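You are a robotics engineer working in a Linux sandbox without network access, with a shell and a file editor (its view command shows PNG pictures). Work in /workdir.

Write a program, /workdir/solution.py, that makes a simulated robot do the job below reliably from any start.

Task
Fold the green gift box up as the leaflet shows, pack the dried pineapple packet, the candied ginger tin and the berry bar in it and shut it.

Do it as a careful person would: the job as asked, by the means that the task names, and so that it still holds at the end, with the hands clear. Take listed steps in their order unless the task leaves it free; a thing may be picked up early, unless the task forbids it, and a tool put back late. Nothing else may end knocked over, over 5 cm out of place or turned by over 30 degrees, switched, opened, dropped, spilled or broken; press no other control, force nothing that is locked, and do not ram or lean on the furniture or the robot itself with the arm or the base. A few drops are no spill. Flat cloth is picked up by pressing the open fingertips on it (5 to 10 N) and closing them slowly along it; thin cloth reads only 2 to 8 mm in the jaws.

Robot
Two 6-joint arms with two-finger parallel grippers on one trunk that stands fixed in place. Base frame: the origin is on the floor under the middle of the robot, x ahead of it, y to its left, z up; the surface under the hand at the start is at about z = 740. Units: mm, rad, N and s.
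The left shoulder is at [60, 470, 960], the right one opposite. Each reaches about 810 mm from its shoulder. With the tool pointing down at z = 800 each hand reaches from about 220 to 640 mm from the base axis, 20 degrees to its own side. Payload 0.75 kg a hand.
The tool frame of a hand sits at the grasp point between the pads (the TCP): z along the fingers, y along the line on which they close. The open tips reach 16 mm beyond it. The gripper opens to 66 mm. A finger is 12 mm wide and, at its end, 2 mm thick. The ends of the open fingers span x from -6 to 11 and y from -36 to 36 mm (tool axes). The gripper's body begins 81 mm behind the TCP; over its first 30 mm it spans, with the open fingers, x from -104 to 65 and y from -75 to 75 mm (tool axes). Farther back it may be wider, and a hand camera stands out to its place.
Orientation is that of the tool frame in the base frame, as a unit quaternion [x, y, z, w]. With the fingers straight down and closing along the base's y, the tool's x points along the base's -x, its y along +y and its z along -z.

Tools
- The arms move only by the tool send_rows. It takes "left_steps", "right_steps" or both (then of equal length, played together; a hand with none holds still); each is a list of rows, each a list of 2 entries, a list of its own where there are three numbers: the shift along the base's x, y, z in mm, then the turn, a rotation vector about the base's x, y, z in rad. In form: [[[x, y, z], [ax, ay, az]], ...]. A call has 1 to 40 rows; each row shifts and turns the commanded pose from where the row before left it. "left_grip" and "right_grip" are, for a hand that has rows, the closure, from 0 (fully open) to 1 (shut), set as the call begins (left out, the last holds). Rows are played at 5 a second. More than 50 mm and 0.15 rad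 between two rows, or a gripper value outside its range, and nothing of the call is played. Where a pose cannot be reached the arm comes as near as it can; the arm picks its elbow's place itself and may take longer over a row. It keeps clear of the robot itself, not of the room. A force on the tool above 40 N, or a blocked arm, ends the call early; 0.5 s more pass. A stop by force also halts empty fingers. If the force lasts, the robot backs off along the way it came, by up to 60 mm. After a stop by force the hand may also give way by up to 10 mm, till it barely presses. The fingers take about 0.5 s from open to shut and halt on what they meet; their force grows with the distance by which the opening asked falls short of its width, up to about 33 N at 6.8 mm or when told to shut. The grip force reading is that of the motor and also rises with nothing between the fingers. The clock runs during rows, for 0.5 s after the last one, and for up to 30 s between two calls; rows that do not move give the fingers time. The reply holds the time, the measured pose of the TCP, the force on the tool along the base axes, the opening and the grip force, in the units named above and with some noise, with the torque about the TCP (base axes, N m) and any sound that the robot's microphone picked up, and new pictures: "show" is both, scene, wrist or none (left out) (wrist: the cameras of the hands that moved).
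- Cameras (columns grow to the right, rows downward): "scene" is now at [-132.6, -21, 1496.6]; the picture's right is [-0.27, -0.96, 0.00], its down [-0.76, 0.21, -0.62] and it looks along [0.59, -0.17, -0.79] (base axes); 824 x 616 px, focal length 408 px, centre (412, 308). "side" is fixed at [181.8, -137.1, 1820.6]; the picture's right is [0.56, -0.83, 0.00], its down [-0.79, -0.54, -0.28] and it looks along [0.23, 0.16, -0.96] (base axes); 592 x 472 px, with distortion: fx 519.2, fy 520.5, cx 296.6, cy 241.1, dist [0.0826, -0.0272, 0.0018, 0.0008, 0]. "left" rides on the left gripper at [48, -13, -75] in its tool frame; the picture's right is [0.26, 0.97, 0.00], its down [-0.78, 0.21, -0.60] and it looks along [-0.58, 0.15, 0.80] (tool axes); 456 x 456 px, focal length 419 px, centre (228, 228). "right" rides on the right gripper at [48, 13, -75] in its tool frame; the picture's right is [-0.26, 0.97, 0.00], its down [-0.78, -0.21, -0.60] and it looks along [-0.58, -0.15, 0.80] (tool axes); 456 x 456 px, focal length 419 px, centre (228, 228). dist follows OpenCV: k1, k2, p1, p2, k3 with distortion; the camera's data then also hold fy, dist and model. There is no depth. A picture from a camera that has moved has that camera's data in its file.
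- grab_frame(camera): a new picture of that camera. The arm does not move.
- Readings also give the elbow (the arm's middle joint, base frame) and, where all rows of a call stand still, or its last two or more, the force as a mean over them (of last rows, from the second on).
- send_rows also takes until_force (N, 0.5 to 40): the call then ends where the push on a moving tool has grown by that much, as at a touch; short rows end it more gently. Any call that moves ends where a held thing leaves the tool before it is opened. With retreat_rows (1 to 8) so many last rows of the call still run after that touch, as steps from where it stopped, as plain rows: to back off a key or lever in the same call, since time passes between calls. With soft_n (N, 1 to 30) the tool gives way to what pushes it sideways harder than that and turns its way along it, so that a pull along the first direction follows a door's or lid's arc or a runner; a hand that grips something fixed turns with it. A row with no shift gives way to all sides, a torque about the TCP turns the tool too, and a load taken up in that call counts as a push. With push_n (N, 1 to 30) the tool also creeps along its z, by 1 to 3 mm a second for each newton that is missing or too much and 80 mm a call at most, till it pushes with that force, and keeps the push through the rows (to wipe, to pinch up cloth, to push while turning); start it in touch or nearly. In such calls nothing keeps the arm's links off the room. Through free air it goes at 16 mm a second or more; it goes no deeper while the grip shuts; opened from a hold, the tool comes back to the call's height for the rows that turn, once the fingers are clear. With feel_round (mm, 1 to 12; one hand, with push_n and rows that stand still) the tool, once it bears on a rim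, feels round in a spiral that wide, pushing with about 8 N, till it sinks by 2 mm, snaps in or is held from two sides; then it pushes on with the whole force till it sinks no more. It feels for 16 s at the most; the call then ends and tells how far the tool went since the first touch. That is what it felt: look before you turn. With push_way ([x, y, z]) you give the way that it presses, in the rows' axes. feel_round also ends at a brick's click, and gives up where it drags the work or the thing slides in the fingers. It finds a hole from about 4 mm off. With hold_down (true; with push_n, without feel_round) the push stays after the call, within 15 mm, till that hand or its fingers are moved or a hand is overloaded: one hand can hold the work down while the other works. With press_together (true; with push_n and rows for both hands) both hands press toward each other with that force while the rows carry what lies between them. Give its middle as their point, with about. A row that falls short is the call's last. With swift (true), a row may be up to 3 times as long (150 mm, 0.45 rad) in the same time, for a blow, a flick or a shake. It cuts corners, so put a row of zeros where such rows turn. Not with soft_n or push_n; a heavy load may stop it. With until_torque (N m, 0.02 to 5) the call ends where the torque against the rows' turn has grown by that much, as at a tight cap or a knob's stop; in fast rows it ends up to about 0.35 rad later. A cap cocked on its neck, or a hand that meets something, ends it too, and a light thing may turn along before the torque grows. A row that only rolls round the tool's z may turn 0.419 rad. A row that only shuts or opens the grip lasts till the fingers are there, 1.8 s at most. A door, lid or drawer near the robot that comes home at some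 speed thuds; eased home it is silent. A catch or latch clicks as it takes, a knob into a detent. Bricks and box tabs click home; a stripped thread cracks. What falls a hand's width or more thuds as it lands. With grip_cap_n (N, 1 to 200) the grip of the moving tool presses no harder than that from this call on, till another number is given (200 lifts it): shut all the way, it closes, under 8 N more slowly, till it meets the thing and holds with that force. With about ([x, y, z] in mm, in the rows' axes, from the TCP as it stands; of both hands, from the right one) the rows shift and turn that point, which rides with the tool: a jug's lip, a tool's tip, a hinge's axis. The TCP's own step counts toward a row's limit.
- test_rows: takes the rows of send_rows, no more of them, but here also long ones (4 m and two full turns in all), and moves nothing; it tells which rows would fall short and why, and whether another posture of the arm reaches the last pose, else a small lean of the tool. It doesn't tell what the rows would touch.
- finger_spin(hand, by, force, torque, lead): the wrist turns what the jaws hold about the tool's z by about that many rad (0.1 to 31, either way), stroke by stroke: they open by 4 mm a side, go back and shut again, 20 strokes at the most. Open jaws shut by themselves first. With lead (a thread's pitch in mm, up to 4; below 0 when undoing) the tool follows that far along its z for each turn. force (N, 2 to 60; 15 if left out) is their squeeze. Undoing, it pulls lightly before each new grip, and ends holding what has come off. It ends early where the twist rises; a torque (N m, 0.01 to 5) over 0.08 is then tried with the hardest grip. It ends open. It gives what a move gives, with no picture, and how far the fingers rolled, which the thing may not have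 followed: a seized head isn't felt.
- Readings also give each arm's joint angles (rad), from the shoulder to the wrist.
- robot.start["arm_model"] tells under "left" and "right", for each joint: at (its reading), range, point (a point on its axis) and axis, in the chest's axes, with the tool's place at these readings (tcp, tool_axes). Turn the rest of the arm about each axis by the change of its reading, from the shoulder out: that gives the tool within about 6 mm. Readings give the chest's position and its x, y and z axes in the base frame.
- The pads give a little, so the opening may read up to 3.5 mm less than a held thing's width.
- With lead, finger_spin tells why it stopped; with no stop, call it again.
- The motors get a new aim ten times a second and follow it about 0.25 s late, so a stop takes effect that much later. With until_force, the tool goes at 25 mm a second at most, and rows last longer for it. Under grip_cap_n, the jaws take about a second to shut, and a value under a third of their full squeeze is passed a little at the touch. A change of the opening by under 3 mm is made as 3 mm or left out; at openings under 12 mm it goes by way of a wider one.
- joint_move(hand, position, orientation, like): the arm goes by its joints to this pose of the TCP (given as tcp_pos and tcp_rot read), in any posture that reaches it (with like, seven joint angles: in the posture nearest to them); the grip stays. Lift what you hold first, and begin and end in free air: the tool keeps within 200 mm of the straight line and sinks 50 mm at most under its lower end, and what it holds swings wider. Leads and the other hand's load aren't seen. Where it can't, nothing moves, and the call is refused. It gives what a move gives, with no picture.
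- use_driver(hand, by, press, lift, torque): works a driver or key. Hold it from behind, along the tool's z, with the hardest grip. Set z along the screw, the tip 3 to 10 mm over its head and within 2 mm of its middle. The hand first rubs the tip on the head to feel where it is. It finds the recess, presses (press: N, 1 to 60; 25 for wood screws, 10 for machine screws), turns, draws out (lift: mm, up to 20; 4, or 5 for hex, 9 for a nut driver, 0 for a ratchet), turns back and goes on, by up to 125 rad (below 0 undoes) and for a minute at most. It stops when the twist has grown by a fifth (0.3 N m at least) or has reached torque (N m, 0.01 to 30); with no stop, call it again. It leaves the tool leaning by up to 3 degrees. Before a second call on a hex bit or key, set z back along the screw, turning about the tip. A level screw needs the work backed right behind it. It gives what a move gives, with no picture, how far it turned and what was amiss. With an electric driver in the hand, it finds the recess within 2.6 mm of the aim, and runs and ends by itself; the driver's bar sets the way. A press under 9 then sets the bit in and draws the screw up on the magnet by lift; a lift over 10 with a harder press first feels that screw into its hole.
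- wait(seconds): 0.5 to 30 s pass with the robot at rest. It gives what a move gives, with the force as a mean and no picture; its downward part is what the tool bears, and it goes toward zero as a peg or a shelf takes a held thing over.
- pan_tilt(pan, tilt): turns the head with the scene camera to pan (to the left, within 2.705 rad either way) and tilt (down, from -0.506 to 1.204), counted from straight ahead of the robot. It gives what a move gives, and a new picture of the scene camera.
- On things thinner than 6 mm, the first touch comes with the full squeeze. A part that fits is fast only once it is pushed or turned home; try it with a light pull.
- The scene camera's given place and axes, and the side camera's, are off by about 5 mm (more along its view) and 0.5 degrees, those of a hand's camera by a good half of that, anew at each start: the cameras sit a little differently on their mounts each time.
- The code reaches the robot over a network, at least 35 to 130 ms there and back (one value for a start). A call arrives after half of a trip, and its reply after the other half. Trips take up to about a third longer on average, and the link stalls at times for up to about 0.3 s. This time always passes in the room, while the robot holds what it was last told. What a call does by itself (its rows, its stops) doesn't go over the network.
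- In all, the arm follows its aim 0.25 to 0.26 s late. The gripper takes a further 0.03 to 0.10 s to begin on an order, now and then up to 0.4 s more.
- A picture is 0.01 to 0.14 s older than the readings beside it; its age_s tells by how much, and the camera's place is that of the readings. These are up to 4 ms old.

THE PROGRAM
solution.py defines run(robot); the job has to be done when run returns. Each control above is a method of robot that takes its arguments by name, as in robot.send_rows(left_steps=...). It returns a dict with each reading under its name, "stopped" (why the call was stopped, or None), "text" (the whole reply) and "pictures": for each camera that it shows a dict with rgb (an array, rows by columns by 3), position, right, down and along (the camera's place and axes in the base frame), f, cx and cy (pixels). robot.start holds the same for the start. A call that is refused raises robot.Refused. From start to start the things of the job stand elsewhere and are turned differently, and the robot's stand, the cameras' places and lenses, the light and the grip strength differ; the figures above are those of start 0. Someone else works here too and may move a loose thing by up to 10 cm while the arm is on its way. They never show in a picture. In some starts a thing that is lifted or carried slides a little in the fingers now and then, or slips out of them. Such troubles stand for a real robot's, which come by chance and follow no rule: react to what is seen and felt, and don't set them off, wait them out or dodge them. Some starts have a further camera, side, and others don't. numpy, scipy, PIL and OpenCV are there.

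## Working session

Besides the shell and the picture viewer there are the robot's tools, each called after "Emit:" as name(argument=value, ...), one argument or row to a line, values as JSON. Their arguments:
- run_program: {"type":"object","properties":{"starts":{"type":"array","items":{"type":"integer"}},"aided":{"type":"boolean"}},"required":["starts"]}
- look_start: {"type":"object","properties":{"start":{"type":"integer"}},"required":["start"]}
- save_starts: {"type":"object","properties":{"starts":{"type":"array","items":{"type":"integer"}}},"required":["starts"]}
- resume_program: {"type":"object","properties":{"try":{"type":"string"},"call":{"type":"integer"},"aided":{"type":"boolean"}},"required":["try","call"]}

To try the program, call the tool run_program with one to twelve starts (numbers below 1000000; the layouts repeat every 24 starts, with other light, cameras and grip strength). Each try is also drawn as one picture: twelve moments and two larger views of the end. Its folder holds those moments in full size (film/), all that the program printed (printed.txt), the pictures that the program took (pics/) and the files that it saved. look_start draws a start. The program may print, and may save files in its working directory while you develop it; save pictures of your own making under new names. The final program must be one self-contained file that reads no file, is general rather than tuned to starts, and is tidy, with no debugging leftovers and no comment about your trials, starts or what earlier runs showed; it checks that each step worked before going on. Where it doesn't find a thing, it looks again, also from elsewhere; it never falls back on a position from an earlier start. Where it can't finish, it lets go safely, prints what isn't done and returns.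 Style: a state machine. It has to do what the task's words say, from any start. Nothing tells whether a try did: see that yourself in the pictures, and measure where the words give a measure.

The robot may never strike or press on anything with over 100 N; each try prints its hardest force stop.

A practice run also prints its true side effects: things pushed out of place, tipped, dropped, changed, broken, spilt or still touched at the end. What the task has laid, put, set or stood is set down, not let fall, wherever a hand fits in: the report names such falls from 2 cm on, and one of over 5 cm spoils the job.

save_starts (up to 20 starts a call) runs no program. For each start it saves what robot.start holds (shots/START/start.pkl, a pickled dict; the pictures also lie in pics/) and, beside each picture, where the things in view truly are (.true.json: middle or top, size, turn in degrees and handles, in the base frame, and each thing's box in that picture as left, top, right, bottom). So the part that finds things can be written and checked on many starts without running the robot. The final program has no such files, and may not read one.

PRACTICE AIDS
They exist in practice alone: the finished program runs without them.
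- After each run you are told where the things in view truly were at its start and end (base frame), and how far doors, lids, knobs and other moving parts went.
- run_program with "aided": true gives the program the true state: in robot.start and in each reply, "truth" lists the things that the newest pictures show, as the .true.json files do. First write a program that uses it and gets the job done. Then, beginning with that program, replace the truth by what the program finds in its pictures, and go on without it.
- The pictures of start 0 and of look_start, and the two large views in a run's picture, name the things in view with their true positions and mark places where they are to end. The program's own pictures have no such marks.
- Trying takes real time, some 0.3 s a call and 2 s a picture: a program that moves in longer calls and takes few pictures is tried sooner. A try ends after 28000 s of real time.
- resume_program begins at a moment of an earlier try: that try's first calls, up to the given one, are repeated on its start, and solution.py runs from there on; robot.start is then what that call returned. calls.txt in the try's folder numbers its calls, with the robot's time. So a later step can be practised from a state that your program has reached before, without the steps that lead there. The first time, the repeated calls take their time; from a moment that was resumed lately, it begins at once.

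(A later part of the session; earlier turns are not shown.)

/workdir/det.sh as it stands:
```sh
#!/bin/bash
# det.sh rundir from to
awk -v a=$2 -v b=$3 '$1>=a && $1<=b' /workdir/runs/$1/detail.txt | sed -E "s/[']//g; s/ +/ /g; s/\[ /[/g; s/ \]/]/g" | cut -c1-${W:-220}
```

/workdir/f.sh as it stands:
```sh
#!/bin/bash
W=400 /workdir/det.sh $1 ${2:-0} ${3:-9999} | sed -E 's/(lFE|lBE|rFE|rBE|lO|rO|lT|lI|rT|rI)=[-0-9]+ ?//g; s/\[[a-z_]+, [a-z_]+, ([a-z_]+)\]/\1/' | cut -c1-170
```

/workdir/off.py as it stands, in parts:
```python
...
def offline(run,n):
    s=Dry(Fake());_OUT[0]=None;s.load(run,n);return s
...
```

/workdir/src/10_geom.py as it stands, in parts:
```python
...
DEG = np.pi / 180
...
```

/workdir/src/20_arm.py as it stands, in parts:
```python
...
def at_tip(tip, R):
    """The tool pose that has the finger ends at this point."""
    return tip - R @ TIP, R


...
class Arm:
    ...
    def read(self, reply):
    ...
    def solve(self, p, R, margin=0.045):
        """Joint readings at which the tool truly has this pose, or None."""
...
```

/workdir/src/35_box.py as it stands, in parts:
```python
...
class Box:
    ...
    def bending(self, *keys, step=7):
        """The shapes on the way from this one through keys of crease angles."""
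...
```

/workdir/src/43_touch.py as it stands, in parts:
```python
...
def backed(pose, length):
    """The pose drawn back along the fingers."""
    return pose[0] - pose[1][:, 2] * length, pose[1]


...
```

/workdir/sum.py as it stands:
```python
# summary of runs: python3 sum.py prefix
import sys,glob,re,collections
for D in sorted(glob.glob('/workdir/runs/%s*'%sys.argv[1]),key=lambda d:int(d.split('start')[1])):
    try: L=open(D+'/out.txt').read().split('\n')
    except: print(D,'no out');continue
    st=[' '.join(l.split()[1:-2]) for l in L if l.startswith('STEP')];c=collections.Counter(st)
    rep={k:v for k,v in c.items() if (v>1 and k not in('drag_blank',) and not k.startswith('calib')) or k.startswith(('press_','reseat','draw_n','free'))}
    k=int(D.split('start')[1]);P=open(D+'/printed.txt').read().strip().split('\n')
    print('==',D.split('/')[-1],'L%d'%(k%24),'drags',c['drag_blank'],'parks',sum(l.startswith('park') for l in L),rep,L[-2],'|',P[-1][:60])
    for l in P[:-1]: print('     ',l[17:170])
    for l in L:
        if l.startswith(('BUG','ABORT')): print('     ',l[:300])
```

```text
truly, at the start (base frame, mm): green gift box middle [291.0, -164.0, 741.0], turned -102.0 degrees; dried pineapple packet middle [307.0, 99.0, 753.0], turned 114.0 degrees; green gift box inside top [295.0, -165.0, 742.0], turned -102.0 degrees; candied ginger tin middle [546.0, 60.0, 753.0], turned 134.0 degrees; berry bar middle [436.0, 127.0, 750.0], turned -90.0 degrees; green gift box back wall middle [365.0, -180.0, 741.0], turned to -0.0 degrees (shut 90.0, open 0.0); green gift box left inner wall middle [325.0, -3.0, 741.0], turned to -0.0 degrees (shut 90.0, open 0.0); green gift box left outer wall middle [314.0, -56.0, 741.0], turned to -0.0 degrees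 (shut 90.0, open 0.0); green gift box left back ear middle [385.0, -76.0, 741.0], turned to 0.0 degrees (shut 90.0, open 0.0); green gift box front wall middle [217.0, -149.0, 741.0], turned to 0.0 degrees (shut 90.0, open 0.0); green gift box left wall top middle [319.0, -29.0, 741.0], turned to -0.0 degrees (shut 90.0, open 0.0); lamp post middle [531.0, 248.0, 835.0], turned -90.0 degrees; green gift box lid middle [439.0, -195.0, 741.0], turned to -0.0 degrees (shut 90.0, open 0.0); green gift box left front ear middle [240.0, -46.0, 741.0], turned to -0.0 degrees (shut 90.0, open 0.0); chard marker middle [365.0, 275.0, 775.0], turned -90.0 degrees; green gift box right outer wall middle [268.0, -273.0, 741.0], turned to -0.0 degrees (shut 90.0, open 0.0)
truly, at the end (base frame, mm): green gift box middle [368.0, 37.0, 741.0], turned -90.0 degrees; dried pineapple packet middle [367.0, 33.0, 755.0], turned 91.0 degrees; green gift box inside top [372.0, 37.0, 742.0], turned -90.0 degrees; candied ginger tin middle [368.0, -8.0, 755.0], turned 150.0 degrees; berry bar middle [369.0, 81.0, 752.0], turned -89.0 degrees; chard marker middle [365.0, 275.0, 775.0], turned -90.0 degrees; green gift box left lid wing middle [411.0, 116.0, 845.0], turned to 86.3 degrees (shut 90.0, open 0.0); kale marker middle [415.0, 275.0, 775.0], turned -90.0 degrees; level float middle [275.0, 315.0, 781.0], turned -90.0 degrees; filler cap middle [280.0, 240.0, 749.0], turned -90.0 degrees; green gift box left wall top middle [367.0, 121.0, 791.0], turned to 92.7 degrees (shut 90.0, open 0.0); basil marker middle [465.0, 275.0, 775.0], turned -90.0 degrees; lamp post middle [531.0, 302.0, 835.0], turned -90.0 degrees; lamp post middle [531.0, 248.0, 835.0], turned -90.0 degrees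; green gift box left front ear middle [338.0, 121.0, 764.0], turned to 89.4 degrees (shut 90.0, open 0.0); green gift box tuck flap middle [448.0, 38.0, 909.0], turned to -11.1 degrees (shut 90.0, open 0.0)
truly, parts that move: green gift box back wall turns from 90 (shut) to 0 (open) degrees: -0 at the start, -3.3 to 140.5 on the way, 90.5 at the end; green gift box left inner wall turns from 90 (shut) to 0 (open) degrees: -0 at the start, -0 to 98.6 on the way, 86.5 at the end; green gift box left outer wall turns from 90 (shut) to 0 (open) degrees: -0 at the start, -1 to 90.3 on the way, 89.5 at the end; green gift box left back ear turns from 90 (shut) to 0 (open) degrees: 0 at the start, -6.6 to 151 on the way, 89.4 at the end; green gift box front wall turns from 90 (shut) to 0 (open) degrees: 0 at the start, 0 to 150.8 on the way, 90.3 at the end; green gift box left wall top turns from 90 (shut) to 0 (open) degrees: -0 at the start, -0.8 to 100.9 on the way, 92.7 at the end; green gift box lid turns from 90 (shut) to 0 (open) degrees: -0 at the start, -82.1 to 14.7 on the way, -12.7 at the end; green gift box left front ear turns from 90 (shut) to 0 (open) degrees: -0 at the start, -22.7 to 151.7 on the way, 89.4 at the end
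Trouble while trying to fold the lid's flaps and shut the box: the left hand finds no way to take the tuck
Trouble while trying to fold the lid's flaps and shut the box: the left hand finds no way to take the tuck
Trouble while trying to fold the lid's flaps and shut the box: the left hand finds no way to take the tuck
Trouble while trying to fold the lid's flaps and shut the box: the left hand finds no way to take the tuck
Trouble while trying to fold the lid's flaps and shut the box: the left hand finds no way to take the tuck
Trouble while trying to fold the lid's flaps and shut the box: the left hand finds no way to take the tuck
Trouble while trying to fold the lid's flaps and shut the box: the left hand finds no way to take the tuck
Trouble while trying to fold the lid's flaps and shut the box: the left hand finds no way to take the tuck

start 35: the program ran to its end; ended at 1721 s after 696 calls; force stops 0; side effects: none; picture: runs/089_start35/film.png
truly, at the start (base frame, mm): green gift box middle [385.0, -115.0, 741.0], turned -119.0 degrees; dried pineapple packet middle [349.0, 198.0, 753.0], turned -146.0 degrees; green gift box inside top [389.0, -117.0, 742.0], turned -119.0 degrees; candied ginger tin middle [528.0, 168.0, 753.0], turned 15.0 degrees; berry bar middle [344.0, 99.0, 750.0], turned -102.0 degrees; chard marker middle [415.0, 325.0, 775.0], turned -90.0 degrees; filler cap middle [330.0, 290.0, 749.0], turned -90.0 degrees; kale marker middle [465.0, 325.0, 775.0], turned -90.0 degrees; green gift box front wall middle [319.0, -78.0, 741.0], turned to 0.0 degrees (shut 90.0, open 0.0); lamp post middle [581.0, 298.0, 835.0], turned -90.0 degrees; green gift box right front ear middle [269.0, -171.0, 741.0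], turned to -0.0 degrees (shut 90.0, open 0.0); green gift box right outer wall middle [332.0, -212.0, 741.0], turned to -0.0 degrees (shut 90.0, open 0.0); green gift box left front ear middle [371.0, 13.0, 741.0], turned to -0.0 degrees (shut 90.0, open 0.0); basil marker middle [515.0, 325.0, 775.0], turned -90.0 degrees; green gift box left inner wall middle [465.0, 30.0, 741.0], turned to -0.0 degrees (shut 90.0, open 0.0); green gift box right wall top middle [319.0, -236.0, 741.0], turned to -0.0 degrees (shut 90.0, open 0.0)
truly, at the end (base frame, mm): green gift box middle [365.0, 36.0, 741.0], turned -91.0 degrees; dried pineapple packet middle [367.0, 33.0, 755.0], turned 89.0 degrees; green gift box inside top [369.0, 36.0, 742.0], turned -91.0 degrees; candied ginger tin middle [367.0, -13.0, 755.0], turned -77.0 degrees; berry bar middle [369.0, 77.0, 752.0], turned 89.0 degrees; chard marker middle [415.0, 325.0, 775.0], turned -90.0 degrees; filler cap middle [330.0, 290.0, 749.0], turned -90.0 degrees; green gift box left wall top middle [366.0, 119.0, 791.0], turned to 90.6 degrees (shut 90.0, open 0.0); level float middle [325.0, 365.0, 781.0], turned -90.0 degrees; kale marker middle [465.0, 325.0, 775.0], turned -90.0 degrees; green gift box left front ear middle [337.0, 120.0, 765.0], turned to 89.4 degrees (shut 90.0, open 0.0); green gift box left outer wall middle [366.0, 122.0, 766.0], turned to 89.5 degrees (shut 90.0, open 0.0); green gift box left lid wing middle [365.0, 114.0, 771.0], turned to 88.8 degrees (shut 90.0, open 0.0); green gift box left inner wall middle [366.0, 117.0, 767.0], turned to 88.6 degrees (shut 90.0, open 0.0); green gift box left back ear middle [395.0, 119.0, 764.0], turned to 89.4 degrees (shut 90.0, open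 0.0); basil marker middle [515.0, 325.0, 775.0], turned -90.0 degrees
truly, parts that move: green gift box front wall turns from 90 (shut) to 0 (open) degrees: 0 at the start, 0 to 149.6 on the way, 89.4 at the end; green gift box right front ear turns from 90 (shut) to 0 (open) degrees: -0 at the start, -19.3 to 151.1 on the way, 89.4 at the end; green gift box right outer wall turns from 90 (shut) to 0 (open) degrees: -0 at the start, -1.6 to 90.4 on the way, 89.5 at the end; green gift box left front ear turns from 90 (shut) to 0 (open) degrees: -0 at the start, -19.3 to 150.8 on the way, 89.4 at the end; green gift box left inner wall turns from 90 (shut) to 0 (open) degrees: -0 at the start, -0 to 109.8 on the way, 88.6 at the end; green gift box right wall top turns from 90 (shut) to 0 (open) degrees: -0 at the start, -0.6 to 102.7 on the way, 96.2 at the end; green gift box back wall turns from 90 (shut) to 0 (open) degrees: -0 at the start, -3.2 to 144.8 on the way, 90.9 at the end; green gift box right inner wall turns from 90 (shut) to 0 (open) degrees: -0 at the start, -0 to 95.5 on the way, 82.9 at the end
Done: the box is folded, packed and shut

start 37: the program ran to its end; ended at 1842 s after 751 calls; force stops 0; side effects: none; picture: runs/089_start37/film.png
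truly, at the start (base frame, mm): green gift box middle [369.0, -69.0, 741.0], turned -118.0 degrees; dried pineapple packet middle [332.0, 263.0, 753.0], turned 144.0 degrees; green gift box inside top [372.0, -71.0, 742.0], turned -118.0 degrees; candied ginger tin middle [323.0, 142.0, 753.0], turned 168.0 degrees; berry bar middle [585.0, 86.0, 750.0], turned -156.0 degrees; lamp post middle [531.0, 348.0, 835.0], turned -90.0 degrees; lamp post middle [531.0, 402.0, 835.0], turned -90.0 degrees; kale marker middle [415.0, 375.0, 775.0], turned -90.0 degrees; basil marker middle [465.0, 375.0, 775.0], turned -90.0 degrees; chard marker middle [365.0, 375.0, 775.0], turned -90.0 degrees; parts holder middle [450.0, 375.0, 758.0], turned -90.0 degrees; filler cap middle [280.0, 340.0, 749.0], turned -90.0 degrees; level float middle [275.0, 415.0, 781.0], turned -90.0 degrees; green gift box right front ear middle [253.0, -127.0, 741.0], turned to -0.0 degrees (shut 90.0, open 0.0); green gift box front wall middle [302.0, -34.0, 741.0], turned to 0.0 degrees (shut 90.0, open 0.0); green gift box right outer wall middle [317.0, -167.0, 741.0], turned to -0.0 degrees (shut 90.0, open 0.0)
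truly, at the end (base frame, mm): green gift box middle [371.0, 50.0, 741.0], turned -90.0 degrees; dried pineapple packet middle [371.0, 42.0, 755.0], turned 92.0 degrees; green gift box inside top [375.0, 50.0, 742.0], turned -90.0 degrees; candied ginger tin middle [372.0, 0.0, 755.0], turned 79.0 degrees; berry bar middle [369.0, 86.0, 752.0], turned -89.0 degrees; chard marker middle [365.0, 375.0, 775.0], turned -90.0 degrees; green gift box left wall top middle [371.0, 134.0, 791.0], turned to 92.5 degrees (shut 90.0, open 0.0); filler cap middle [280.0, 340.0, 749.0], turned -90.0 degrees; kale marker middle [415.0, 375.0, 775.0], turned -90.0 degrees; green gift box left front ear middle [342.0, 133.0, 765.0], turned to 89.4 degrees (shut 90.0, open 0.0); green gift box left outer wall middle [371.0, 136.0, 766.0], turned to 89.5 degrees (shut 90.0, open 0.0); green gift box left lid wing middle [370.0, 128.0, 771.0], turned to 88.8 degrees (shut 90.0, open 0.0); green gift box left inner wall middle [371.0, 131.0, 766.0], turned to 86.6 degrees (shut 90.0, open 0.0); level float middle [275.0, 415.0, 781.0], turned -90.0 degrees; lamp post middle [531.0, 348.0, 835.0], turned -90.0 degrees; green gift box left back ear middle [400.0, 134.0, 764.0], turned to 89.4 degrees (shut 90.0, open 0.0)
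truly, parts that move: green gift box right front ear turns from 90 (shut) to 0 (open) degrees: -0 at the start, -18 to 150.9 on the way, 89.4 at the end; green gift box front wall turns from 90 (shut) to 0 (open) degrees: 0 at the start, 0 to 149.1 on the way, 89.3 at the end; green gift box right outer wall turns from 90 (shut) to 0 (open) degrees: -0 at the start, -1.9 to 90.5 on the way, 89.5 at the end; green gift box right inner wall turns from 90 (shut) to 0 (open) degrees: -0 at the start, -0 to 104.9 on the way, 83.2 at the end; green gift box right wall top turns from 90 (shut) to 0 (open) degrees: -0 at the start, -0.5 to 103 on the way, 95.9 at the end; green gift box right back ear turns from 90 (shut) to 0 (open) degrees: 0 at the start, -14.2 to 151.7 on the way, 89.5 at the end; green gift box back wall turns from 90 (shut) to 0 (open) degrees: -0 at the start, -3.3 to 144.6 on the way, 90.9 at the end; green gift box left outer wall turns from 90 (shut) to 0 (open) degrees: -0 at the start, -0.1 to 90.5 on the way, 89.5 at the end
Done: the box is folded, packed and shut

start 38: the program ran to its end; ended at 1687 s after 666 calls; force stops 0; side effects: none; picture: runs/089_start38/film.png
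truly, at the start (base frame, mm): green gift box middle [354.0, -107.0, 741.0], turned 172.0 degrees; dried pineapple packet middle [347.0, 208.0, 753.0], turned -68.0 degrees; green gift box inside top [353.0, -111.0, 742.0], turned 172.0 degrees; candied ginger tin middle [567.0, 165.0, 753.0], turned 5.0 degrees; berry bar middle [321.0, 80.0, 750.0], turned 168.0 degrees; green gift box right outer wall middle [244.0, -91.0, 741.0], turned to -0.0 degrees (shut 90.0, open 0.0); green gift box right wall top middle [217.0, -87.0, 741.0], turned to -0.0 degrees (shut 90.0, open 0.0); green gift box right front ear middle [260.0, -18.0, 741.0], turned to -0.0 degrees (shut 90.0, open 0.0); chard marker middle [365.0, 325.0, 775.0], turned -90.0 degrees; filler cap middle [280.0, 290.0, 749.0], turned -90.0 degrees; green gift box right inner wall middle [190.0, -83.0, 741.0], turned to -0.0 degrees (shut 90.0, open 0.0); green gift box right back ear middle [239.0, -165.0, 741.0], turned to 0.0 degrees (shut 90.0, open 0.0); green gift box front wall middle [364.0, -32.0, 741.0], turned to 0.0 degrees (shut 90.0, open 0.0); lamp post middle [531.0, 298.0, 835.0], turned -90.0 degrees; kale marker middle [415.0, 325.0, 775.0], turned -90.0 degrees; green gift box back wall middle [343.0, -182.0, 741.0], turned to -0.0 degrees (shut 90.0, open 0.0)
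truly, at the end (base frame, mm): green gift box middle [366.0, 35.0, 741.0], turned -91.0 degrees; dried pineapple packet middle [366.0, 28.0, 755.0], turned 89.0 degrees; green gift box inside top [370.0, 35.0, 742.0], turned -91.0 degrees; candied ginger tin middle [367.0, -13.0, 755.0], turned 138.0 degrees; berry bar middle [366.0, 73.0, 752.0], turned -90.0 degrees; chard marker middle [365.0, 325.0, 775.0], turned -90.0 degrees; green gift box left lid wing middle [411.0, 113.0, 845.0], turned to 85.0 degrees (shut 90.0, open 0.0); filler cap middle [280.0, 290.0, 749.0], turned -90.0 degrees; kale marker middle [415.0, 325.0, 775.0], turned -90.0 degrees; level float middle [275.0, 365.0, 781.0], turned -90.0 degrees; green gift box left wall top middle [368.0, 119.0, 791.0], turned to 91.5 degrees (shut 90.0, open 0.0); lamp post middle [531.0, 298.0, 835.0], turned -90.0 degrees; basil marker middle [465.0, 325.0, 775.0], turned -90.0 degrees; green gift box left front ear middle [339.0, 119.0, 764.0], turned to 89.4 degrees (shut 90.0, open 0.0); lamp post middle [531.0, 352.0, 835.0], turned -90.0 degrees; green gift box left outer wall middle [368.0, 121.0, 766.0], turned to 89.5 degrees (shut 90.0, open 0.0)
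truly, parts that move: green gift box right outer wall turns from 90 (shut) to 0 (open) degrees: -0 at the start, -2.5 to 90.1 on the way, 89.5 at the end; green gift box right wall top turns from 90 (shut) to 0 (open) degrees: -0 at the start, -0.4 to 102.6 on the way, 95.6 at the end; green gift box right front ear turns from 90 (shut) to 0 (open) degrees: -0 at the start, -23.6 to 150 on the way, 89.4 at the end; green gift box right inner wall turns from 90 (shut) to 0 (open) degrees: -0 at the start, -0 to 96.4 on the way, 83.6 at the end; green gift box right back ear turns from 90 (shut) to 0 (open) degrees: 0 at the start, -14.2 to 152.7 on the way, 89.4 at the end; green gift box front wall turns from 90 (shut) to 0 (open) degrees: 0 at the start, -0.1 to 151.1 on the way, 90.4 at the end; green gift box back wall turns from 90 (shut) to 0 (open) degrees: -0 at the start, -3.3 to 144.6 on the way, 90.8 at the end; green gift box tuck flap turns from 90 (shut) to 0 (open) degrees: -0 at the start, -21.2 to 0.5 on the way, -11.4 at the end
Trouble while trying to fold the lid's flaps and shut the box: the left hand finds no way to take the tuck
Trouble while trying to fold the lid's flaps and shut the box: the left hand finds no way to take the tuck
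Trouble while trying to fold the lid's flaps and shut the box: the left hand finds no way to take the tuck
Trouble while trying to fold the lid's flaps and shut the box: the left hand finds no way to take the tuck
Trouble while trying to fold the lid's flaps and shut the box: the left hand finds no way to take the tuck
Trouble while trying to fold the lid's flaps and shut the box: the left hand finds no way to take the tuck
Trouble while trying to fold the lid's flaps and shut the box: the left hand finds no way to take the tuck
Trouble while trying to fold the lid's flaps and shut the box: the left hand finds no way to take the tuck

start 46: the program ran to its end; ended at 1616 s after 640 calls; force stops 0; side effects: none; picture: runs/089_start46/film.png
truly, at the start (base frame, mm): green gift box middle [460.0, -218.0, 741.0], turned -178.0 degrees; dried pineapple packet middle [384.0, -49.0, 753.0], turned -11.0 degrees; green gift box inside top [461.0, -222.0, 742.0], turned -178.0 degrees; candied ginger tin middle [518.0, 110.0, 753.0], turned -97.0 degrees; berry bar middle [612.0, 120.0, 750.0], turned -179.0 degrees; green gift box right outer wall middle [350.0, -222.0, 741.0], turned to -0.0 degrees (shut 90.0, open 0.0); green gift box right wall top middle [322.0, -223.0, 741.0], turned to -0.0 degrees (shut 90.0, open 0.0); green gift box right inner wall middle [296.0, -224.0, 741.0], turned to -0.0 degrees (shut 90.0, open 0.0); green gift box right front ear middle [353.0, -148.0, 741.0], turned to -0.0 degrees (shut 90.0, open 0.0); green gift box right back ear middle [358.0, -296.0, 741.0], turned to 0.0 degrees (shut 90.0, open 0.0); green gift box front wall middle [458.0, -143.0, 741.0], turned to 0.0 degrees (shut 90.0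, open 0.0); green gift box back wall middle [463.0, -294.0, 741.0], turned to -0.0 degrees (shut 90.0, open 0.0); green gift box right lid wing middle [370.0, -374.0, 741.0], turned to 0.0 degrees (shut 90.0, open 0.0); green gift box lid middle [466.0, -369.0, 741.0], turned to -0.0 degrees (shut 90.0, open 0.0); filler cap middle [380.0, 190.0, 749.0], turned -90.0 degrees; green gift box left outer wall middle [571.0, -214.0, 741.0], turned to -0.0 degrees (shut 90.0, open 0.0)
truly, at the end (base frame, mm): green gift box middle [366.0, 41.0, 741.0], turned -91.0 degrees; dried pineapple packet middle [361.0, 36.0, 755.0], turned 89.0 degrees; green gift box inside top [370.0, 41.0, 742.0], turned -91.0 degrees; candied ginger tin middle [365.0, -7.0, 755.0], turned 172.0 degrees; berry bar middle [369.0, 82.0, 752.0], turned -90.0 degrees; green gift box left lid wing middle [414.0, 118.0, 846.0], turned to 87.0 degrees (shut 90.0, open 0.0); level float middle [375.0, 265.0, 781.0], turned -90.0 degrees; green gift box left wall top middle [367.0, 124.0, 791.0], turned to 91.6 degrees (shut 90.0, open 0.0); filler cap middle [380.0, 191.0, 749.0], turned -89.0 degrees; chard marker middle [465.0, 225.0, 775.0], turned -90.0 degrees; green gift box left front ear middle [339.0, 125.0, 764.0], turned to 89.4 degrees (shut 90.0, open 0.0); green gift box left outer wall middle [368.0, 127.0, 766.0], turned to 89.5 degrees (shut 90.0, open 0.0); green gift box left inner wall middle [367.0, 122.0, 767.0], turned to 87.6 degrees (shut 90.0, open 0.0); green gift box tuck flap middle [451.0, 39.0, 908.0], turned to -11.2 degrees (shut 90.0, open 0.0); green gift box left back ear middle [397.0, 124.0, 765.0], turned to 89.4 degrees (shut 90.0, open 0.0); green gift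 box lid middle [430.0, 40.0, 839.0], turned to -13.5 degrees (shut 90.0, open 0.0)
truly, parts that move: green gift box right outer wall turns from 90 (shut) to 0 (open) degrees: -0 at the start, -2.5 to 90.5 on the way, 89.4 at the end; green gift box right wall top turns from 90 (shut) to 0 (open) degrees: -0 at the start, -0.6 to 103.3 on the way, 90.6 at the end; green gift box right inner wall turns from 90 (shut) to 0 (open) degrees: -0 at the start, -0 to 107.6 on the way, 88.5 at the end; green gift box right front ear turns from 90 (shut) to 0 (open) degrees: -0 at the start, -13.5 to 152.1 on the way, 89.4 at the end; green gift box right back ear turns from 90 (shut) to 0 (open) degrees: 0 at the start, -11.7 to 151.5 on the way, 89.4 at the end; green gift box front wall turns from 90 (shut) to 0 (open) degrees: 0 at the start, -0.1 to 147.6 on the way, 90.4 at the end; green gift box back wall turns from 90 (shut) to 0 (open) degrees: -0 at the start, -3.6 to 143.4 on the way, 89.4 at the end; green gift box right lid wing turns from 90 (shut) to 0 (open) degrees: 0 at the start, 0 to 149.5 on the way, 86.8 at the end
Trouble while trying to fold the lid's flaps and shut the box: the left hand finds no way to take the tuck
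Trouble while trying to fold the lid's flaps and shut the box: the left hand finds no way to take the tuck
Trouble while trying to fold the lid's flaps and shut the box: the left hand finds no way to take the tuck
Trouble while trying to fold the lid's flaps and shut the box: the left hand finds no way to take the tuck
Trouble while trying to fold the lid's flaps and shut the box: the left hand finds no way to take the tuck
Trouble while trying to fold the lid's flaps and shut the box: the left hand finds no way to take the tuck
Trouble while trying to fold the lid's flaps and shut the box: the left hand finds no way to take the tuck
Trouble while trying to fold the lid's flaps and shut the box: the left hand finds no way to take the tuck
```

```bash
cd /workdir; python3 sum.py 089
```

```text
== 089_start25 L1 drags 3 parks 3 {'scoop_wing': 2, 'pack berry bar': 2, 'draw_nearer berry bar': 1} END calls 731 real 1257 cpu 157 | Done: the box is folded, packed and shut
== 089_start26 L2 drags 2 parks 0 {'scoop_wing': 2} END calls 637 real 1068 cpu 131 | Done: the box is folded, packed and shut
== 089_start28 L4 drags 7 parks 0 {'scoop_wing': 2, 'shift_by_wall fill': 3, 'pack pineapple packet': 2, 'reseat pineapple packet': 2, 'free_hands': 14, 'draw_nearer pineapple packet': 1} END calls 619 real 1025 cpu 135 | Not done: could not pack the goods
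      ing to pack the goods: a move fell short: stopped in row 3 (left hand): the force on the tool passed its limit at 42 N (the readings are from after the s
      ing to pack the goods: a move fell short: out of reach
      ing to pack the goods: the left hand finds no free way to [317. 263. 998.]
      ing to pack the goods: the left hand finds no free way to [317. 263. 998.]
      ing to pack the goods: the left hand finds no free way to [317. 263. 998.]
      ing to pack the goods: the left hand finds no free way to [317. 263. 998.]
      ing to pack the goods: the left hand finds no free way to [317. 263. 998.]
      ing to pack the goods: the left hand finds no free way to [317. 263. 998.]
      ing to pack the goods: the left hand finds no free way to [317. 263. 998.]
      ing to pack the goods: the left hand finds no free way to [317. 263. 998.]
      ing to pack the goods: the left hand finds no free way to [317. 263. 998.]
      ing to pack the goods: the left hand finds no free way to [317. 263. 998.]
      ing to pack the goods: the left hand finds no free way to [317. 263. 998.]
      ing to pack the goods: the left hand finds no free way to [317. 263. 998.]
== 089_start29 L5 drags 2 parks 0 {'shift_by_wall fill': 2, 'reseat pineapple packet': 2, 'reseat ginger tin': 1, 'pack berry bar': 2, 'draw_nearer berry bar': 1, 'shift_by_wall lid': 4, 'press_lid': 6, 'free_hands': 8} END calls 840 real 1333 cpu 179 | Trouble while trying to fold the lid's flaps and shut the bo
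      ing to fold the lid's flaps and shut the box: a move fell short: stopped in row 5 (left hand): the force on the tool changed by as much as was asked; the
      ing to fold the lid's flaps and shut the box: a move fell short: stopped in row 5 (left hand): the force on the tool changed by as much as was asked; the
      ing to fold the lid's flaps and shut the box: a move fell short: stopped in row 5 (left hand): the force on the tool changed by as much as was asked; the
      ing to fold the lid's flaps and shut the box: a move fell short: stopped in row 5 (left hand): the force on the tool changed by as much as was asked; the
      ing to fold the lid's flaps and shut the box: a move fell short: stopped in row 5 (left hand): the force on the tool changed by as much as was asked; the
      ing to fold the lid's flaps and shut the box: a move fell short: stopped in row 5 (left hand): the force on the tool changed by as much as was asked; the
      ing to fold the lid's flaps and shut the box: the box is out of reach
      ABORT KeyboardInterrupt() 
== 089_start30 L6 drags 6 parks 4 {'free_hands': 8, 'scoop_wing': 2, 'fold_tuck': 8} END calls 710 real 1183 cpu 148 | Trouble while trying to fold the lid's flaps and shut the bo
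      ing to None: a move fell short: stopped in row 8 (left hand): the held thing left the tool; the commanded pose is now the measured one
      ing to fold the lid's flaps and shut the box: the left hand finds no way to take the tuck
      ing to fold the lid's flaps and shut the box: the left hand finds no way to take the tuck
      ing to fold the lid's flaps and shut the box: the left hand finds no way to take the tuck
      ing to fold the lid's flaps and shut the box: the left hand finds no way to take the tuck
      ing to fold the lid's flaps and shut the box: the left hand finds no way to take the tuck
      ing to fold the lid's flaps and shut the box: the left hand finds no way to take the tuck
      ABORT KeyboardInterrupt() 
== 089_start31 L7 drags 3 parks 0 {'scoop_wing': 2, 'shift_by_wall lid': 2, 'fold_tuck': 9, 'free_hands': 8} END calls 629 real 1067 cpu 133 | Trouble while trying to fold the lid's flaps and shut the bo
      ing to fold the lid's flaps and shut the box: the left hand finds no way to take the tuck
      ing to fold the lid's flaps and shut the box: the left hand finds no way to take the tuck
      ing to fold the lid's flaps and shut the box: the left hand finds no way to take the tuck
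      ing to fold the lid's flaps and shut the box: the left hand finds no way to take the tuck
      ing to fold the lid's flaps and shut the box: the left hand finds no way to take the tuck
      ing to fold the lid's flaps and shut the box: the left hand finds no way to take the tuck
      ing to fold the lid's flaps and shut the box: the left hand finds no way to take the tuck
      ABORT KeyboardInterrupt() 
== 089_start32 L8 drags 5 parks 1 {'scoop_wing': 2, 'pack pineapple packet': 3, 'free_hands': 2, 'draw_nearer pineapple packet': 1} drag left [-1.77  2.79 -0.49] [ 5.  -4.   1.5] | Trouble while trying to pack the goods: the pineapple packet
      ing to pack the goods: a move fell short: stopped in row 5 (left hand): the held thing left the tool; the commanded pose is now the measured one
== 089_start34 L10 drags 1 parks 3 {'scoop_wing': 2, 'fold_tuck': 9, 'free_hands': 8} END calls 647 real 1090 cpu 140 | Trouble while trying to fold the lid's flaps and shut the bo
      ing to fold the lid's flaps and shut the box: the left hand finds no way to take the tuck
      ing to fold the lid's flaps and shut the box: the left hand finds no way to take the tuck
      ing to fold the lid's flaps and shut the box: the left hand finds no way to take the tuck
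      ing to fold the lid's flaps and shut the box: the left hand finds no way to take the tuck
      ing to fold the lid's flaps and shut the box: the left hand finds no way to take the tuck
      ing to fold the lid's flaps and shut the box: the left hand finds no way to take the tuck
      ing to fold the lid's flaps and shut the box: the left hand finds no way to take the tuck
      ABORT KeyboardInterrupt() 
== 089_start35 L11 drags 2 parks 2 {'scoop_wing': 2} END calls 695 real 1192 cpu 139 | Done: the box is folded, packed and shut
== 089_start37 L13 drags 2 parks 1 {'scoop_wing': 5, 'pack berry bar': 2, 'draw_nearer berry bar': 1} END calls 751 real 1272 cpu 160 | Done: the box is folded, packed and shut
== 089_start38 L14 drags 4 parks 1 {'scoop_wing': 3, 'shift_by_wall lid': 2, 'fold_tuck': 9, 'free_hands': 8} END calls 666 real 1124 cpu 140 | Trouble while trying to fold the lid's flaps and shut the bo
      ing to fold the lid's flaps and shut the box: the left hand finds no way to take the tuck
      ing to fold the lid's flaps and shut the box: the left hand finds no way to take the tuck
      ing to fold the lid's flaps and shut the box: the left hand finds no way to take the tuck
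      ing to fold the lid's flaps and shut the box: the left hand finds no way to take the tuck
      ing to fold the lid's flaps and shut the box: the left hand finds no way to take the tuck
      ing to fold the lid's flaps and shut the box: the left hand finds no way to take the tuck
      ing to fold the lid's flaps and shut the box: the left hand finds no way to take the tuck
      ABORT KeyboardInterrupt() 
== 089_start46 L22 drags 4 parks 1 {'scoop_wing': 2, 'pack berry bar': 2, 'draw_nearer berry bar': 1, 'fold_tuck': 9, 'free_hands': 8} END calls 640 real 1073 cpu 129 | Trouble while trying to fold the lid's flaps and shut the bo
      ing to fold the lid's flaps and shut the box: the left hand finds no way to take the tuck
      ing to fold the lid's flaps and shut the box: the left hand finds no way to take the tuck
      ing to fold the lid's flaps and shut the box: the left hand finds no way to take the tuck
      ing to fold the lid's flaps and shut the box: the left hand finds no way to take the tuck
      ing to fold the lid's flaps and shut the box: the left hand finds no way to take the tuck
      ing to fold the lid's flaps and shut the box: the left hand finds no way to take the tuck
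      ing to fold the lid's flaps and shut the box: the left hand finds no way to take the tuck
      ABORT KeyboardInterrupt() 
```

```bash
cd /workdir; python3 - <<'E'
s=open('sum.py').read()
s=s.replace("for l in P[:-1]: print('     ',l[17:170])","for l,n in collections.Counter(l.split(': ',1)[-1][:110] for l in P if l.startswith('Trouble')).items(): print('     ',n,l)").replace("'|',P[-1][:60]","'|',P[-1][:8]").replace("if l.startswith(('BUG','ABORT'))","if l.startswith('BUG') or l.startswith('ABORT') and 'Keyb' not in l")
open('sum.py','w').write(s)
E
ls runs/089_start32 | grep -v state_ | head -20; tail -3 runs/089_start32/calls.txt | cut -c1-200; tail -14 runs/089_start32/out.txt | cut -c1-200; tail -3 runs/089_start32/printed.txt | cut -c1-300; free -g | head -2; df -h /workdir | tail -1; du -sh runs
```

```text
bench.pkl
calls.txt
detail.txt
film
film.png
out.txt
pics
printed.txt
solution.py
512 1290.4 s grab_frame
513 1290.7 s grab_frame
514 1290.8 s grab_frame
  agreement [1.   0.99 0.96]
LOOK [395.   9.] -151 F=92 B=90 Lid=-80 lFE=90 lBE=90 lO=87 lT=90 lI=90 rFE=90 rBE=90 rW=56 rO=89 rT=90 rI=90 
  good pineapple packet [554.54  96.02] 83 true [553.97  95.75 753.   -97.     0.  ]
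STEP pack pineapple packet call 488
  good pineapple packet [554.54  96.02] 83 true [553.97  95.75 753.   -97.     0.  ]
FAILED the pineapple packet is not where it was ['pack', 'put_in', 'pick']
STEP free_hands call 491
  agreement [1.   1.   0.96]
LOOK [394.   9.] -151 F=92 B=90 Lid=-79 lFE=90 lBE=90 lO=88 lT=90 lI=90 rFE=90 rBE=90 rW=56 rO=89 rT=90 rI=90 
  good pineapple packet [594.54  30.72] 81 true [593.97  31.75 753.   -98.     0.  ]
STEP pack pineapple packet call 500
  good pineapple packet [594.54  30.72] 81 true [593.97  31.75 753.   -98.     0.  ]
STEP draw_nearer pineapple packet call 500
drag left [-1.77  2.79 -0.49] [ 5.  -4.   1.5]
Trouble while trying to pack the goods: a move fell short: stopped in row 5 (left hand): the held thing left the tool; the commanded pose is now the measured one
Trouble while trying to pack the goods: the pineapple packet is not where it was
               total        used        free      shared  buff/cache   available
Mem:               3           0           3           0           0           3
/dev/vda        252G  7.9G   74G  10% /
6.2G	runs
```

```bash
cd /workdir; grep -A12 "STEP raise_lid" runs/089_start34/out.txt | grep -v agreem | sed -E 's/(lFE|lBE|rFE|rBE|lO|rO|lT|lI|rT|rI)=[-0-9]+ ?//g' | cut -c1-100; grep -n "raise_lid'" runs/089_start34/detail.txt | head -0; N=$(grep "STEP raise_lid" runs/089_start34/out.txt | awk '{print $NF}'); ./f.sh 089_start34 $((N+6)) $((N+14)); grep "STEP fold_tuck" -B1 runs/089_start3[014]/out.txt runs/089_start25/out.txt runs/084_start0/out.txt| grep LOOK | sed -E 's/(lFE|lBE|rFE|rBE|lO|rO|lT|lI|rT|rI)=[-0-9]+ ?//g' | cut -c1-100
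```

```text
STEP raise_lid call 570
  take left 5.6
LOOK [368.  28.] -90 F=92 B=89 Lid=-10 rW=51  pin:[  3.  -0. 755.  90.   0.] gin:[ 45.  -0. 755. 150
STEP fold_wing right call 590
  pinch right right wing (np.float64(4.794820845697256), (107.5, 170, (np.float64(-6.123233995736766
  take left 5.6
  take right 1.0
LOOK [366.  27.] -91 F=92 B=89 Lid=-11 Tk=-10 rW=85  pin:[  4.  -1. 755.  89.   0.] gin:[ 45.   1. 7
STEP fold_wing left call 619
  pinch left left wing (np.float64(19.8304098105681), (-107.5, 170, (np.float64(6.123233995736766e-1
  take right 5.6
576 grip l [-82.6 8. 31.8] is [-82.4 8.4 31.8] gap 5.6 F [3. 2. -1.] ~370,38,741/-90/0 F=90 B=90 Lid=-78 
577 hold_wall l [-82.6 8. 31.8] is [-82.6 8.2 31.4] gap 5.6 F [1. -0. 11.] ~369,39,741/-90/0 F=90 B=90 Lid=-78 
578 travel r [100. 123.8 39.2] is [100. 121.9 39.1] gap 0.0 F [1. -4. 2.] ~370,39,741/-90/0 F=90 B=90 Lid=-78 rW=53
579 raise_lid r [60. 43.6 120.1] is [61.4 40.9 116.5] gap 0.0 F [-2. 4. -2.] ~370,39,743/-90/1 F=90 Lid=15 rW=53 
580 raise_lid r [105. 87.1 112.7] is [105.5 87. 111.7] gap 0.0 F [-2. 3. -2.] ~370,39,741/-90/0 F=90 B=91 Lid=-12 rW=53 
581 leave l [-82.6 8. 31.8] is [-82.3 9.2 32.5] gap 5.6 F [-2. -0. -1.] ~370,38,742/-90/0 F=90 B=91 Lid=-12 rW=53 
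582 grip l [-82.6 8. 31.8] is [-81.2 10.1 33.7] gap 21.8 F [-1. 0. -1.] ~370,38,741/-90/0 F=90 B=91 Lid=-13 rW=53 
583 slide l [-82.6 -23.8 63.6] is [-81.9 -21.8 62.4] gap 21.8 F [3. 1. -2.] ~370,38,741/-90/0 F=90 Lid=-13 rW=53 
584 travel l [-238.8 -55.1 260.2] is [-235.8 -57.6 257.6] gap 21.8 F [1. 2. 1.] ~370,38,741/-90/0 F=90 B=91 Lid=-13 rW=53 
runs/089_start30/out.txt-LOOK [360.  45.] -90 F=92 B=88 Lid=-10 Tk=-10 lW=84 rW=85  pin:[  7.   4. 7
runs/089_start31/out.txt-LOOK [369.  23.] -92 F=92 B=89 Lid=-7 Tk=-10 lW=84 rW=85  pin:[  6.   3. 75
runs/089_start31/out.txt-LOOK [369.  30.] -90 F=92 B=88 Lid=-7 Tk=-11 lW=83 rW=83  pin:[  6.   3. 75
runs/089_start34/out.txt-LOOK [365.  28.] -90 F=92 B=88 Lid=-10 Tk=-9 lW=85 rW=83  pin:[  5.  -1. 75
runs/089_start25/out.txt-LOOK [385.  35.] -91 F=92 B=89 Lid=-8 Tk=-8 lW=84 rW=85  pin:[  6.  -1. 755
runs/084_start0/out.txt-LOOK [373.  48.] -91 F=92 B=88 Lid=-7 Tk=-10 lW=84 rW=85  pin:[  7.   3. 755
```

```bash
cd /workdir; dmesg 2>/dev/null | grep -i -E "oom|killed" | tail -3; cat > /tmp/q.py <<'E'
exec(open('/workdir/off.py').read())
import re
def at(run,step,k=0): return int([l for l in open('/workdir/runs/%s/out.txt'%run) if l.startswith('STEP '+step)][k].split()[-1])
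for run in ('089_start30','089_start31','089_start34','089_start46','089_start25'):
    s=offline(run,at(run,'fold_tuck'));arm=s.arms[LEFT];print(run,s.box.place,arm.error[:9]/np.r_[[DEG]*6,1,1,1])
    there=s.box.bending({"lid": -10, "tuck": 30}, {"lid": -72, "tuck": 125});back=there[-1].bending({"lid": -45, "tuck": 85}, {"lid": -15, "tuck": 70})
    for pinch in [(-42, 245, (slant, -1), 18, flip) for slant in (0.15, 0.3, 0.5,0.8) for flip in (1,-1)]:
        P=[sh.pinch('tuck',*pinch) for sh in there+back];P=[backed(P[0],30)]+P+[backed(P[-1],34)]
        Q=[arm.solve(*at_tip(*p)) for p in P];Q2=[arm.solve(*at_tip(*p),margin=-1) for p in P]
        ok=[q for q in Q2 if q is not None]
        if run.endswith(('34','25')) or all(q is not None for q in Q): print('  ',pinch[2],pinch[4],''.join('.' if q is not None else 'x' if q2 is None else 'L' for q,q2 in zip(Q,Q2)),np.min(ok,0),np.max(ok,0))
E
python3 /tmp/q.py 2>&1 | grep -v holder| cut -c1-190
```

```text
089_start30 [359.68  45.09  -1.57] [  0.95   0.38  -0.27  -1.8   -1.82   1.5  -17.49   1.71   0.52]
089_start31 [368.51  23.05  -1.6 ] [ 1.37  0.26 -0.23 -3.74 -0.86  0.97 -6.04 -4.2   0.5 ]
089_start34 [365.45  27.56  -1.57] [ 0.13  0.17 -0.3  -1.02  1.33  4.13  2.53 -8.13 -1.53]
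   (0.15, -1) 1 xx..............LL........LLLLL.... [-1.14  0.31  0.68 -0.26  0.54 -3.2 ] [-0.69  0.86  1.89  1.44  1.68  3.02]
   (0.15, -1) -1 xx................................. [-1.15  0.32  0.62 -0.26  0.55 -0.51] [-0.7   0.89  1.87  1.42  1.71  0.76]
   (0.3, -1) 1 ................LL........LL.L..... [-1.09  0.25  0.53 -0.44  0.34 -3.21] [-0.61  0.91  2.    1.74  1.79  3.03]
   (0.3, -1) -1 x.................................. [-1.1   0.26  0.65 -0.43  0.36 -0.77] [-0.64  0.9   1.99  1.71  1.69  0.83]
   (0.5, -1) 1 ...............xxxxx....xxxxxxx.... [-1.    0.2   0.89 -0.56  0.21 -2.47] [-0.56  0.75  2.12  2.4   1.54  2.4 ]
   (0.5, -1) -1 ...............xxxxx....xxxxxxx.... [-1.02  0.21  0.85 -0.56  0.22 -1.36] [-0.56  0.77  2.1   2.36  1.55  0.98]
   (0.8, -1) 1 ..............xxxxx.......xxxxxxL.. [-0.88  0.19  1.17 -2.97  0.2  -2.09] [-0.5   0.67  2.21  3.06  1.33  1.25]
   (0.8, -1) -1 ..............xxxxx......xxxxxxxL.. [-0.89  0.19  1.14 -3.    0.2  -2.43] [-0.51  0.68  2.2   3.02  1.34  1.92]
089_start46 [375.79  36.29  -1.59] [ 0.39  0.42 -0.23 -1.02  0.9  -3.07 12.32 -5.1  -1.29]
089_start25 [384.51  34.86  -1.59] [ 0.69 -0.16 -0.22 -2.5   1.31  1.79 18.42 -4.83 -0.97]
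   (0.15, -1) 1 x...............LLL.......LL.LL.... [-1.14  0.3   0.59 -0.26  0.52 -3.15] [-0.69  0.91  1.92  1.53  1.76  3.1 ]
   (0.15, -1) -1 x.................................. [-1.15  0.32  0.52 -0.26  0.53 -0.51] [-0.7   0.94  1.9   1.51  1.79  0.82]
   (0.3, -1) 1 ................LL........LL.L..... [-1.09  0.25  0.72 -0.36  0.33 -3.13] [-0.63  0.8   2.03  1.85  1.67  3.09]
   (0.3, -1) -1 ................................... [-1.1   0.25  0.67 -0.36  0.34 -0.78] [-0.64  0.83  2.01  1.82  1.69  0.9 ]
   (0.5, -1) 1 ...............xxxxx....xxxxxxx.... [-1.    0.2   0.99 -0.51  0.2  -2.39] [-0.58  0.7   2.14  2.52  1.46  2.33]
   (0.5, -1) -1 ...............xxxxx....xxxxxxx.... [-1.01  0.21  0.96 -0.5   0.21 -1.38] [-0.59  0.71  2.12  2.48  1.47  1.05]
   (0.8, -1) 1 ..............xxxx........xxxxx.LLL [-0.87  0.2   1.24 -2.92  0.21 -1.99] [-0.52  0.62  2.22  3.17  1.27  1.24]
   (0.8, -1) -1 ..............xxxx........xxxxx.L.. [-0.89  0.19  1.21 -2.96  0.2  -2.61] [-0.53  0.63  2.21  3.13  1.28  2.07]
```

```bash
cd /workdir; S='s/(lFE|lBE|rFE|rBE|lO|rO|lT|lI|rT|rI|F|B|Lid|rW)=[-0-9]+ ?//g'; for k in 28 29; do awk '/STEP shift_by_wall fill/{p=1} p' runs/089_start$k/out.txt | grep -v "agreem\|take \|^  pinch" | sed -E "$S" | cut -c1-170 | head -44; echo; done
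```

```text
STEP shift_by_wall fill call 462
LOOK [399.   2.] -150 
STEP pack pineapple packet call 480
  good pineapple packet [268.4 209.2] 53 true [ 268.1   210.22  753.   -127.      0.  ]
  in hand pineapple packet 0.67 [-23.57   1.33   0.01]
LOOK [394.  12.] -149 
  packed pineapple packet 0.84 [ 5.   11.58] 359
STEP pack ginger tin call 505
  good ginger tin [293.   97.5] 0 true [293.1   98.22 753.   -44.     0.  ]
  in hand ginger tin 0.65 [-2.    0.77  0.  ]
LOOK [393.  13.] -149  pin:[   5.  -10.  755. -150.    0.]
  packed pineapple packet 0.68 [ 5.08 -9.96] 179
  packed ginger tin 0.5 [50.42 -1.23] 149
STEP reseat pineapple packet call 529
   TEXT 537 stopped in row 3 (left hand): the force on the tool passed its limit at 42 N (the readings are from after the stop); the commanded pose is now the measured on
FAILED a move fell short: stopped in row 3 (left hand): the force on the tool passed its limit at 42 N (the readings are from after the stop); the commanded pose is now t
STEP free_hands call 539
LOOK [394.  13.] -149  gin:[ 52.  -4. 755. 168.   0.]
  packed pineapple packet 0.69 [  5.52 -10.21] 179
  packed ginger tin 0.47 [51.94 -3.49] 149
STEP shift_by_wall fill call 550
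LOOK [400.   2.] -150  pin:[   4.  -10.  755. -151.    0.] gin:[ 51.  -4. 755. 167.   0.]
STEP reseat pineapple packet call 567
  in hand pineapple packet 0.5 [-6.34  5.91 -0.04]
LOOK [391.   8.] -148  gin:[ 49.  -2. 764. 119.  86.]
  packed pineapple packet 0.7 [ 1.08 29.14] 358
  packed ginger tin 0.44 [47.05  1.19] 148
  good pineapple packet [405.2  -15.53] 212 true [ 392.1     6.22  755.   -150.      0.  ]
STEP pack pineapple packet call 593
  good pineapple packet [404.   -14.33] 212 true [ 392.1     6.22  755.   -150.      0.  ]
STEP draw_nearer pineapple packet call 594
drag left [ 1.37  2.88 -0.2 ] [ 2.3 -5.2  1.8]
LOOK [411.  39.] -148  gin:[ 49.   0. 764. 119.  86.]
  packed pineapple packet 0.7 [ 0.27 29.57] 360
  packed ginger tin 0.45 [47.26  3.27] 148
  good pineapple packet [425.2   17.28] 212 true [ 413.1    37.22  755.   -151.      0.  ]
STEP shift_by_wall fill call 611
   NEAR 612 right {'hands': -30}
   TEXT 612 right hand out of reach, approached as far as the arm can: row 22 (row 22: the arm would meet the other arm; short by 18.0 mm and 0.105 rad)
FAILED a move fell short: out of reach ['shift_by_wall', 'hold_wall', 'take', 'reach', 'travel', 'play', 'play', 'send']
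STEP free_hands call 613
   NEAR 614 right {'hands': -6}
   NEAR 616 right {'hands': -5}
STEP free_hands call 616

STEP shift_by_wall fill call 401
LOOK [382.  11.] -150 
STEP pack pineapple packet call 419
  good pineapple packet [518.  247.4] 61 true [ 521.72  245.7   753.   -118.      0.  ]
  in hand pineapple packet 0.7 [-25.19   2.02  -0.06]
LOOK [376.  24.] -149 
  packed pineapple packet 0.81 [ 5.2  -9.84] 179
STEP reseat pineapple packet call 442
  in hand pineapple packet 0.7 [-24.52   2.05  -0.08]
LOOK [370.  35.] -147 
  packed pineapple packet 0.85 [6.38 9.81] 358
STEP shift_by_wall fill call 463
LOOK [381.  11.] -150  pin:[   4.  -11.  755. -153.    0.]
STEP pack ginger tin call 480
  good ginger tin [398.8 265. ] 0 true [ 402.72  264.7   753.   -177.      0.  ]
  in hand ginger tin 0.68 [-2.29  1.57 -0.  ]
LOOK [381.  11.] -150  pin:[   4.  -11.  755. -153.    0.]
  packed pineapple packet 0.71 [  5.29 -11.68] 177
  packed ginger tin 0.47 [53.84  0.83] 150
STEP reseat pineapple packet call 506
  in hand pineapple packet 0.69 [-24.75   2.57   6.54]
LOOK [374.  26.] -149  gin:[ 55.   1. 755.  35.   0.]
  packed pineapple packet 0.7 [  7.16 -12.24] 179
  packed ginger tin 0.43 [56.59  1.44] 149
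STEP reseat ginger tin call 529
  in hand ginger tin 0.66 [-3.01  2.61 -0.01]
LOOK [374.  26.] -149  pin:[   5.  -11.  755. -150.    0.]
  packed pineapple packet 0.7 [  7.17 -12.24] 179
  packed ginger tin 0.6 [49.98  0.26] 149
STEP pack berry bar call 553
  good berry bar [597.5 317. ] 4 true [602.72 314.7  750.     3.     0.  ]
STEP draw_nearer berry bar call 554
drag left [-4.98 -5.29 -0.91] [ 5.3 -2.7  1.8]
LOOK [374.  26.] -148  pin:[   5.  -11.  755. -150.    0.] gin:[  48.    1.  755. -143.    0.]
  good berry bar [524.86 254.95] 184 true [529.72 253.7  750.     3.     0.  ]
STEP pack berry bar call 569
  good berry bar [524.86 254.95] 184 true [529.72 253.7  750.     3.     0.  ]
  in hand berry bar 0.75 [-1.23  1.24  0.  ]
LOOK [374.  26.] -148  pin:[   5.  -11.  755. -150.    0.] gin:[  48.    1.  755. -143.    0.]
  packed pineapple packet 0.77 [  6.67 -11.49] 180
  packed berry bar 0.65 [-39.4    2.72] 180
  packed ginger tin 0.56 [50.19  0.52] 148
LOOK [374.  26.] -149  pin:[   5.  -11.  755. -150.    0.] gin:[  48.    1.  755. -143.    0.] ber:[-41.   3. 752.  31.   0.]
STEP shift_by_wall lid call 599
```

```bash
cd /workdir; grep -h "in hand" runs/089*/out.txt runs/084*/out.txt | sed -E 's/ +/ /g' | awk '{k=$3; $1=$2=$3=$4=""; a[k]=a[k] " |" $0} END{for(k in a) print k,a[k]}' | sed -E 's/ +/ /g; s/\.[0-9]+( |\])/\1/g2'| cut -c1-1200; grep -n "grab_frame" runs/089_start29/calls.txt | awk '$1+0>420 && $1+0<470' | tr '\n' ';' | cut -c1-300; ls runs/089_start29/pics | awk -F_ '$1>420 && $1<462' | grep png | tr '\n' ' '
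```

```text
berry | 0.67 [-0 0 -0] | 0 [-0 -0 0. ] | 0 [0. 0. 0.] | 0 [-1 1 0. ] | 0 [-17 -4 3] | 0 [-3 0 0. ] | 0 [-2 1 -0. ] | 0 [-1 0 0. ] | 0 [-0 -1 -0] | 0 [ 1 -0 -0. ] | 0 [ 1 -1 -0. ] | 0 [-2 0 0. ] | 0 [ 1 -0 -0] | 0 [-3 0 0. ] | 0 [ 1 -0 0. ] | 0 [-0 -0 0] | 0 [-1 0 0] | 0 [-2 0 -0] | 0 [ 2 -1 -0] | 0 [-6 0 0] | 0 [-0 -1 0]
pineapple | 0.66 [-0 -0. -0. ] | 0 [0 1 0. ] | 0 [ 0 -0 -0] | 0 [-23 1 0] | 0 [-6 5 -0] | 0 [-25 2 -0] | 0 [-24 2 -0] | 0 [-24 2 6] | 0 [0. 0. 0.] | 0 [-1 2 -0. ] | 0 [-2 2 -0] | 0 [-0 -0 -0. ] | 0 [1 2 0. ] | 0 [ 4 1 -0] | 0 [-1 2 0. ] | 0 [21 2 -0] | 0 [0 1 0. ] | 0 [-3 -0 2] | 0 [ 1 1 -0] | 0 [-1 2 -0] | 0 [-1 -0 -0] | 0 [-2 1 -0] | 0 [-0 0 0. ] | 0 [-0 1 0. ]
ginger | 0.62 [ 0 -0 0] | 0 [-2 -0 -0] | 0 [-2 -1 -0. ] | 0 [-2. 0 0. ] | 0 [-2 1 -0. ] | 0 [-3 2 -0] | 0 [1 0 0 ] | 0 [1 0 0. ] | 0 [ 1 -0 0] | 0 [ 2 -1 -0] | 0 [ 1 0 -0. ] | 0 [-0 1 -0] | 0 [-2 0 -0. ] | 0 [-1 0 -0. ] | 0 [-1 -0 -0 ] | 0 [ 0 -0 -0. ] | 0 [-3 0 0. ] | 0 [-0 0 0. ] | 0 [ 3 -0 0] | 0 [ 0 -1 0. ] | 0 [-1 0 -0] | 0 [-6 0 0]
422:422 1079.8 s grab_frame;428:428 1091.9 s grab_frame;429:429 1092.0 s grab_frame;438:438 1108.8 s grab_frame;439:439 1109.2 s grab_frame;440:440 1109.4 s grab_frame;444:444 1128.6 s grab_frame;450:450 1138.5 s grab_frame;451:451 1138.6 s grab_frame;459:459 1154.0 s grab_frame;460:460 1154.3 s gra
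435_scene.png 436_left.png 437_right.png 439_scene.png 453_scene.png 454_left.png 455_right.png 456_left.png 458_left.png 
```

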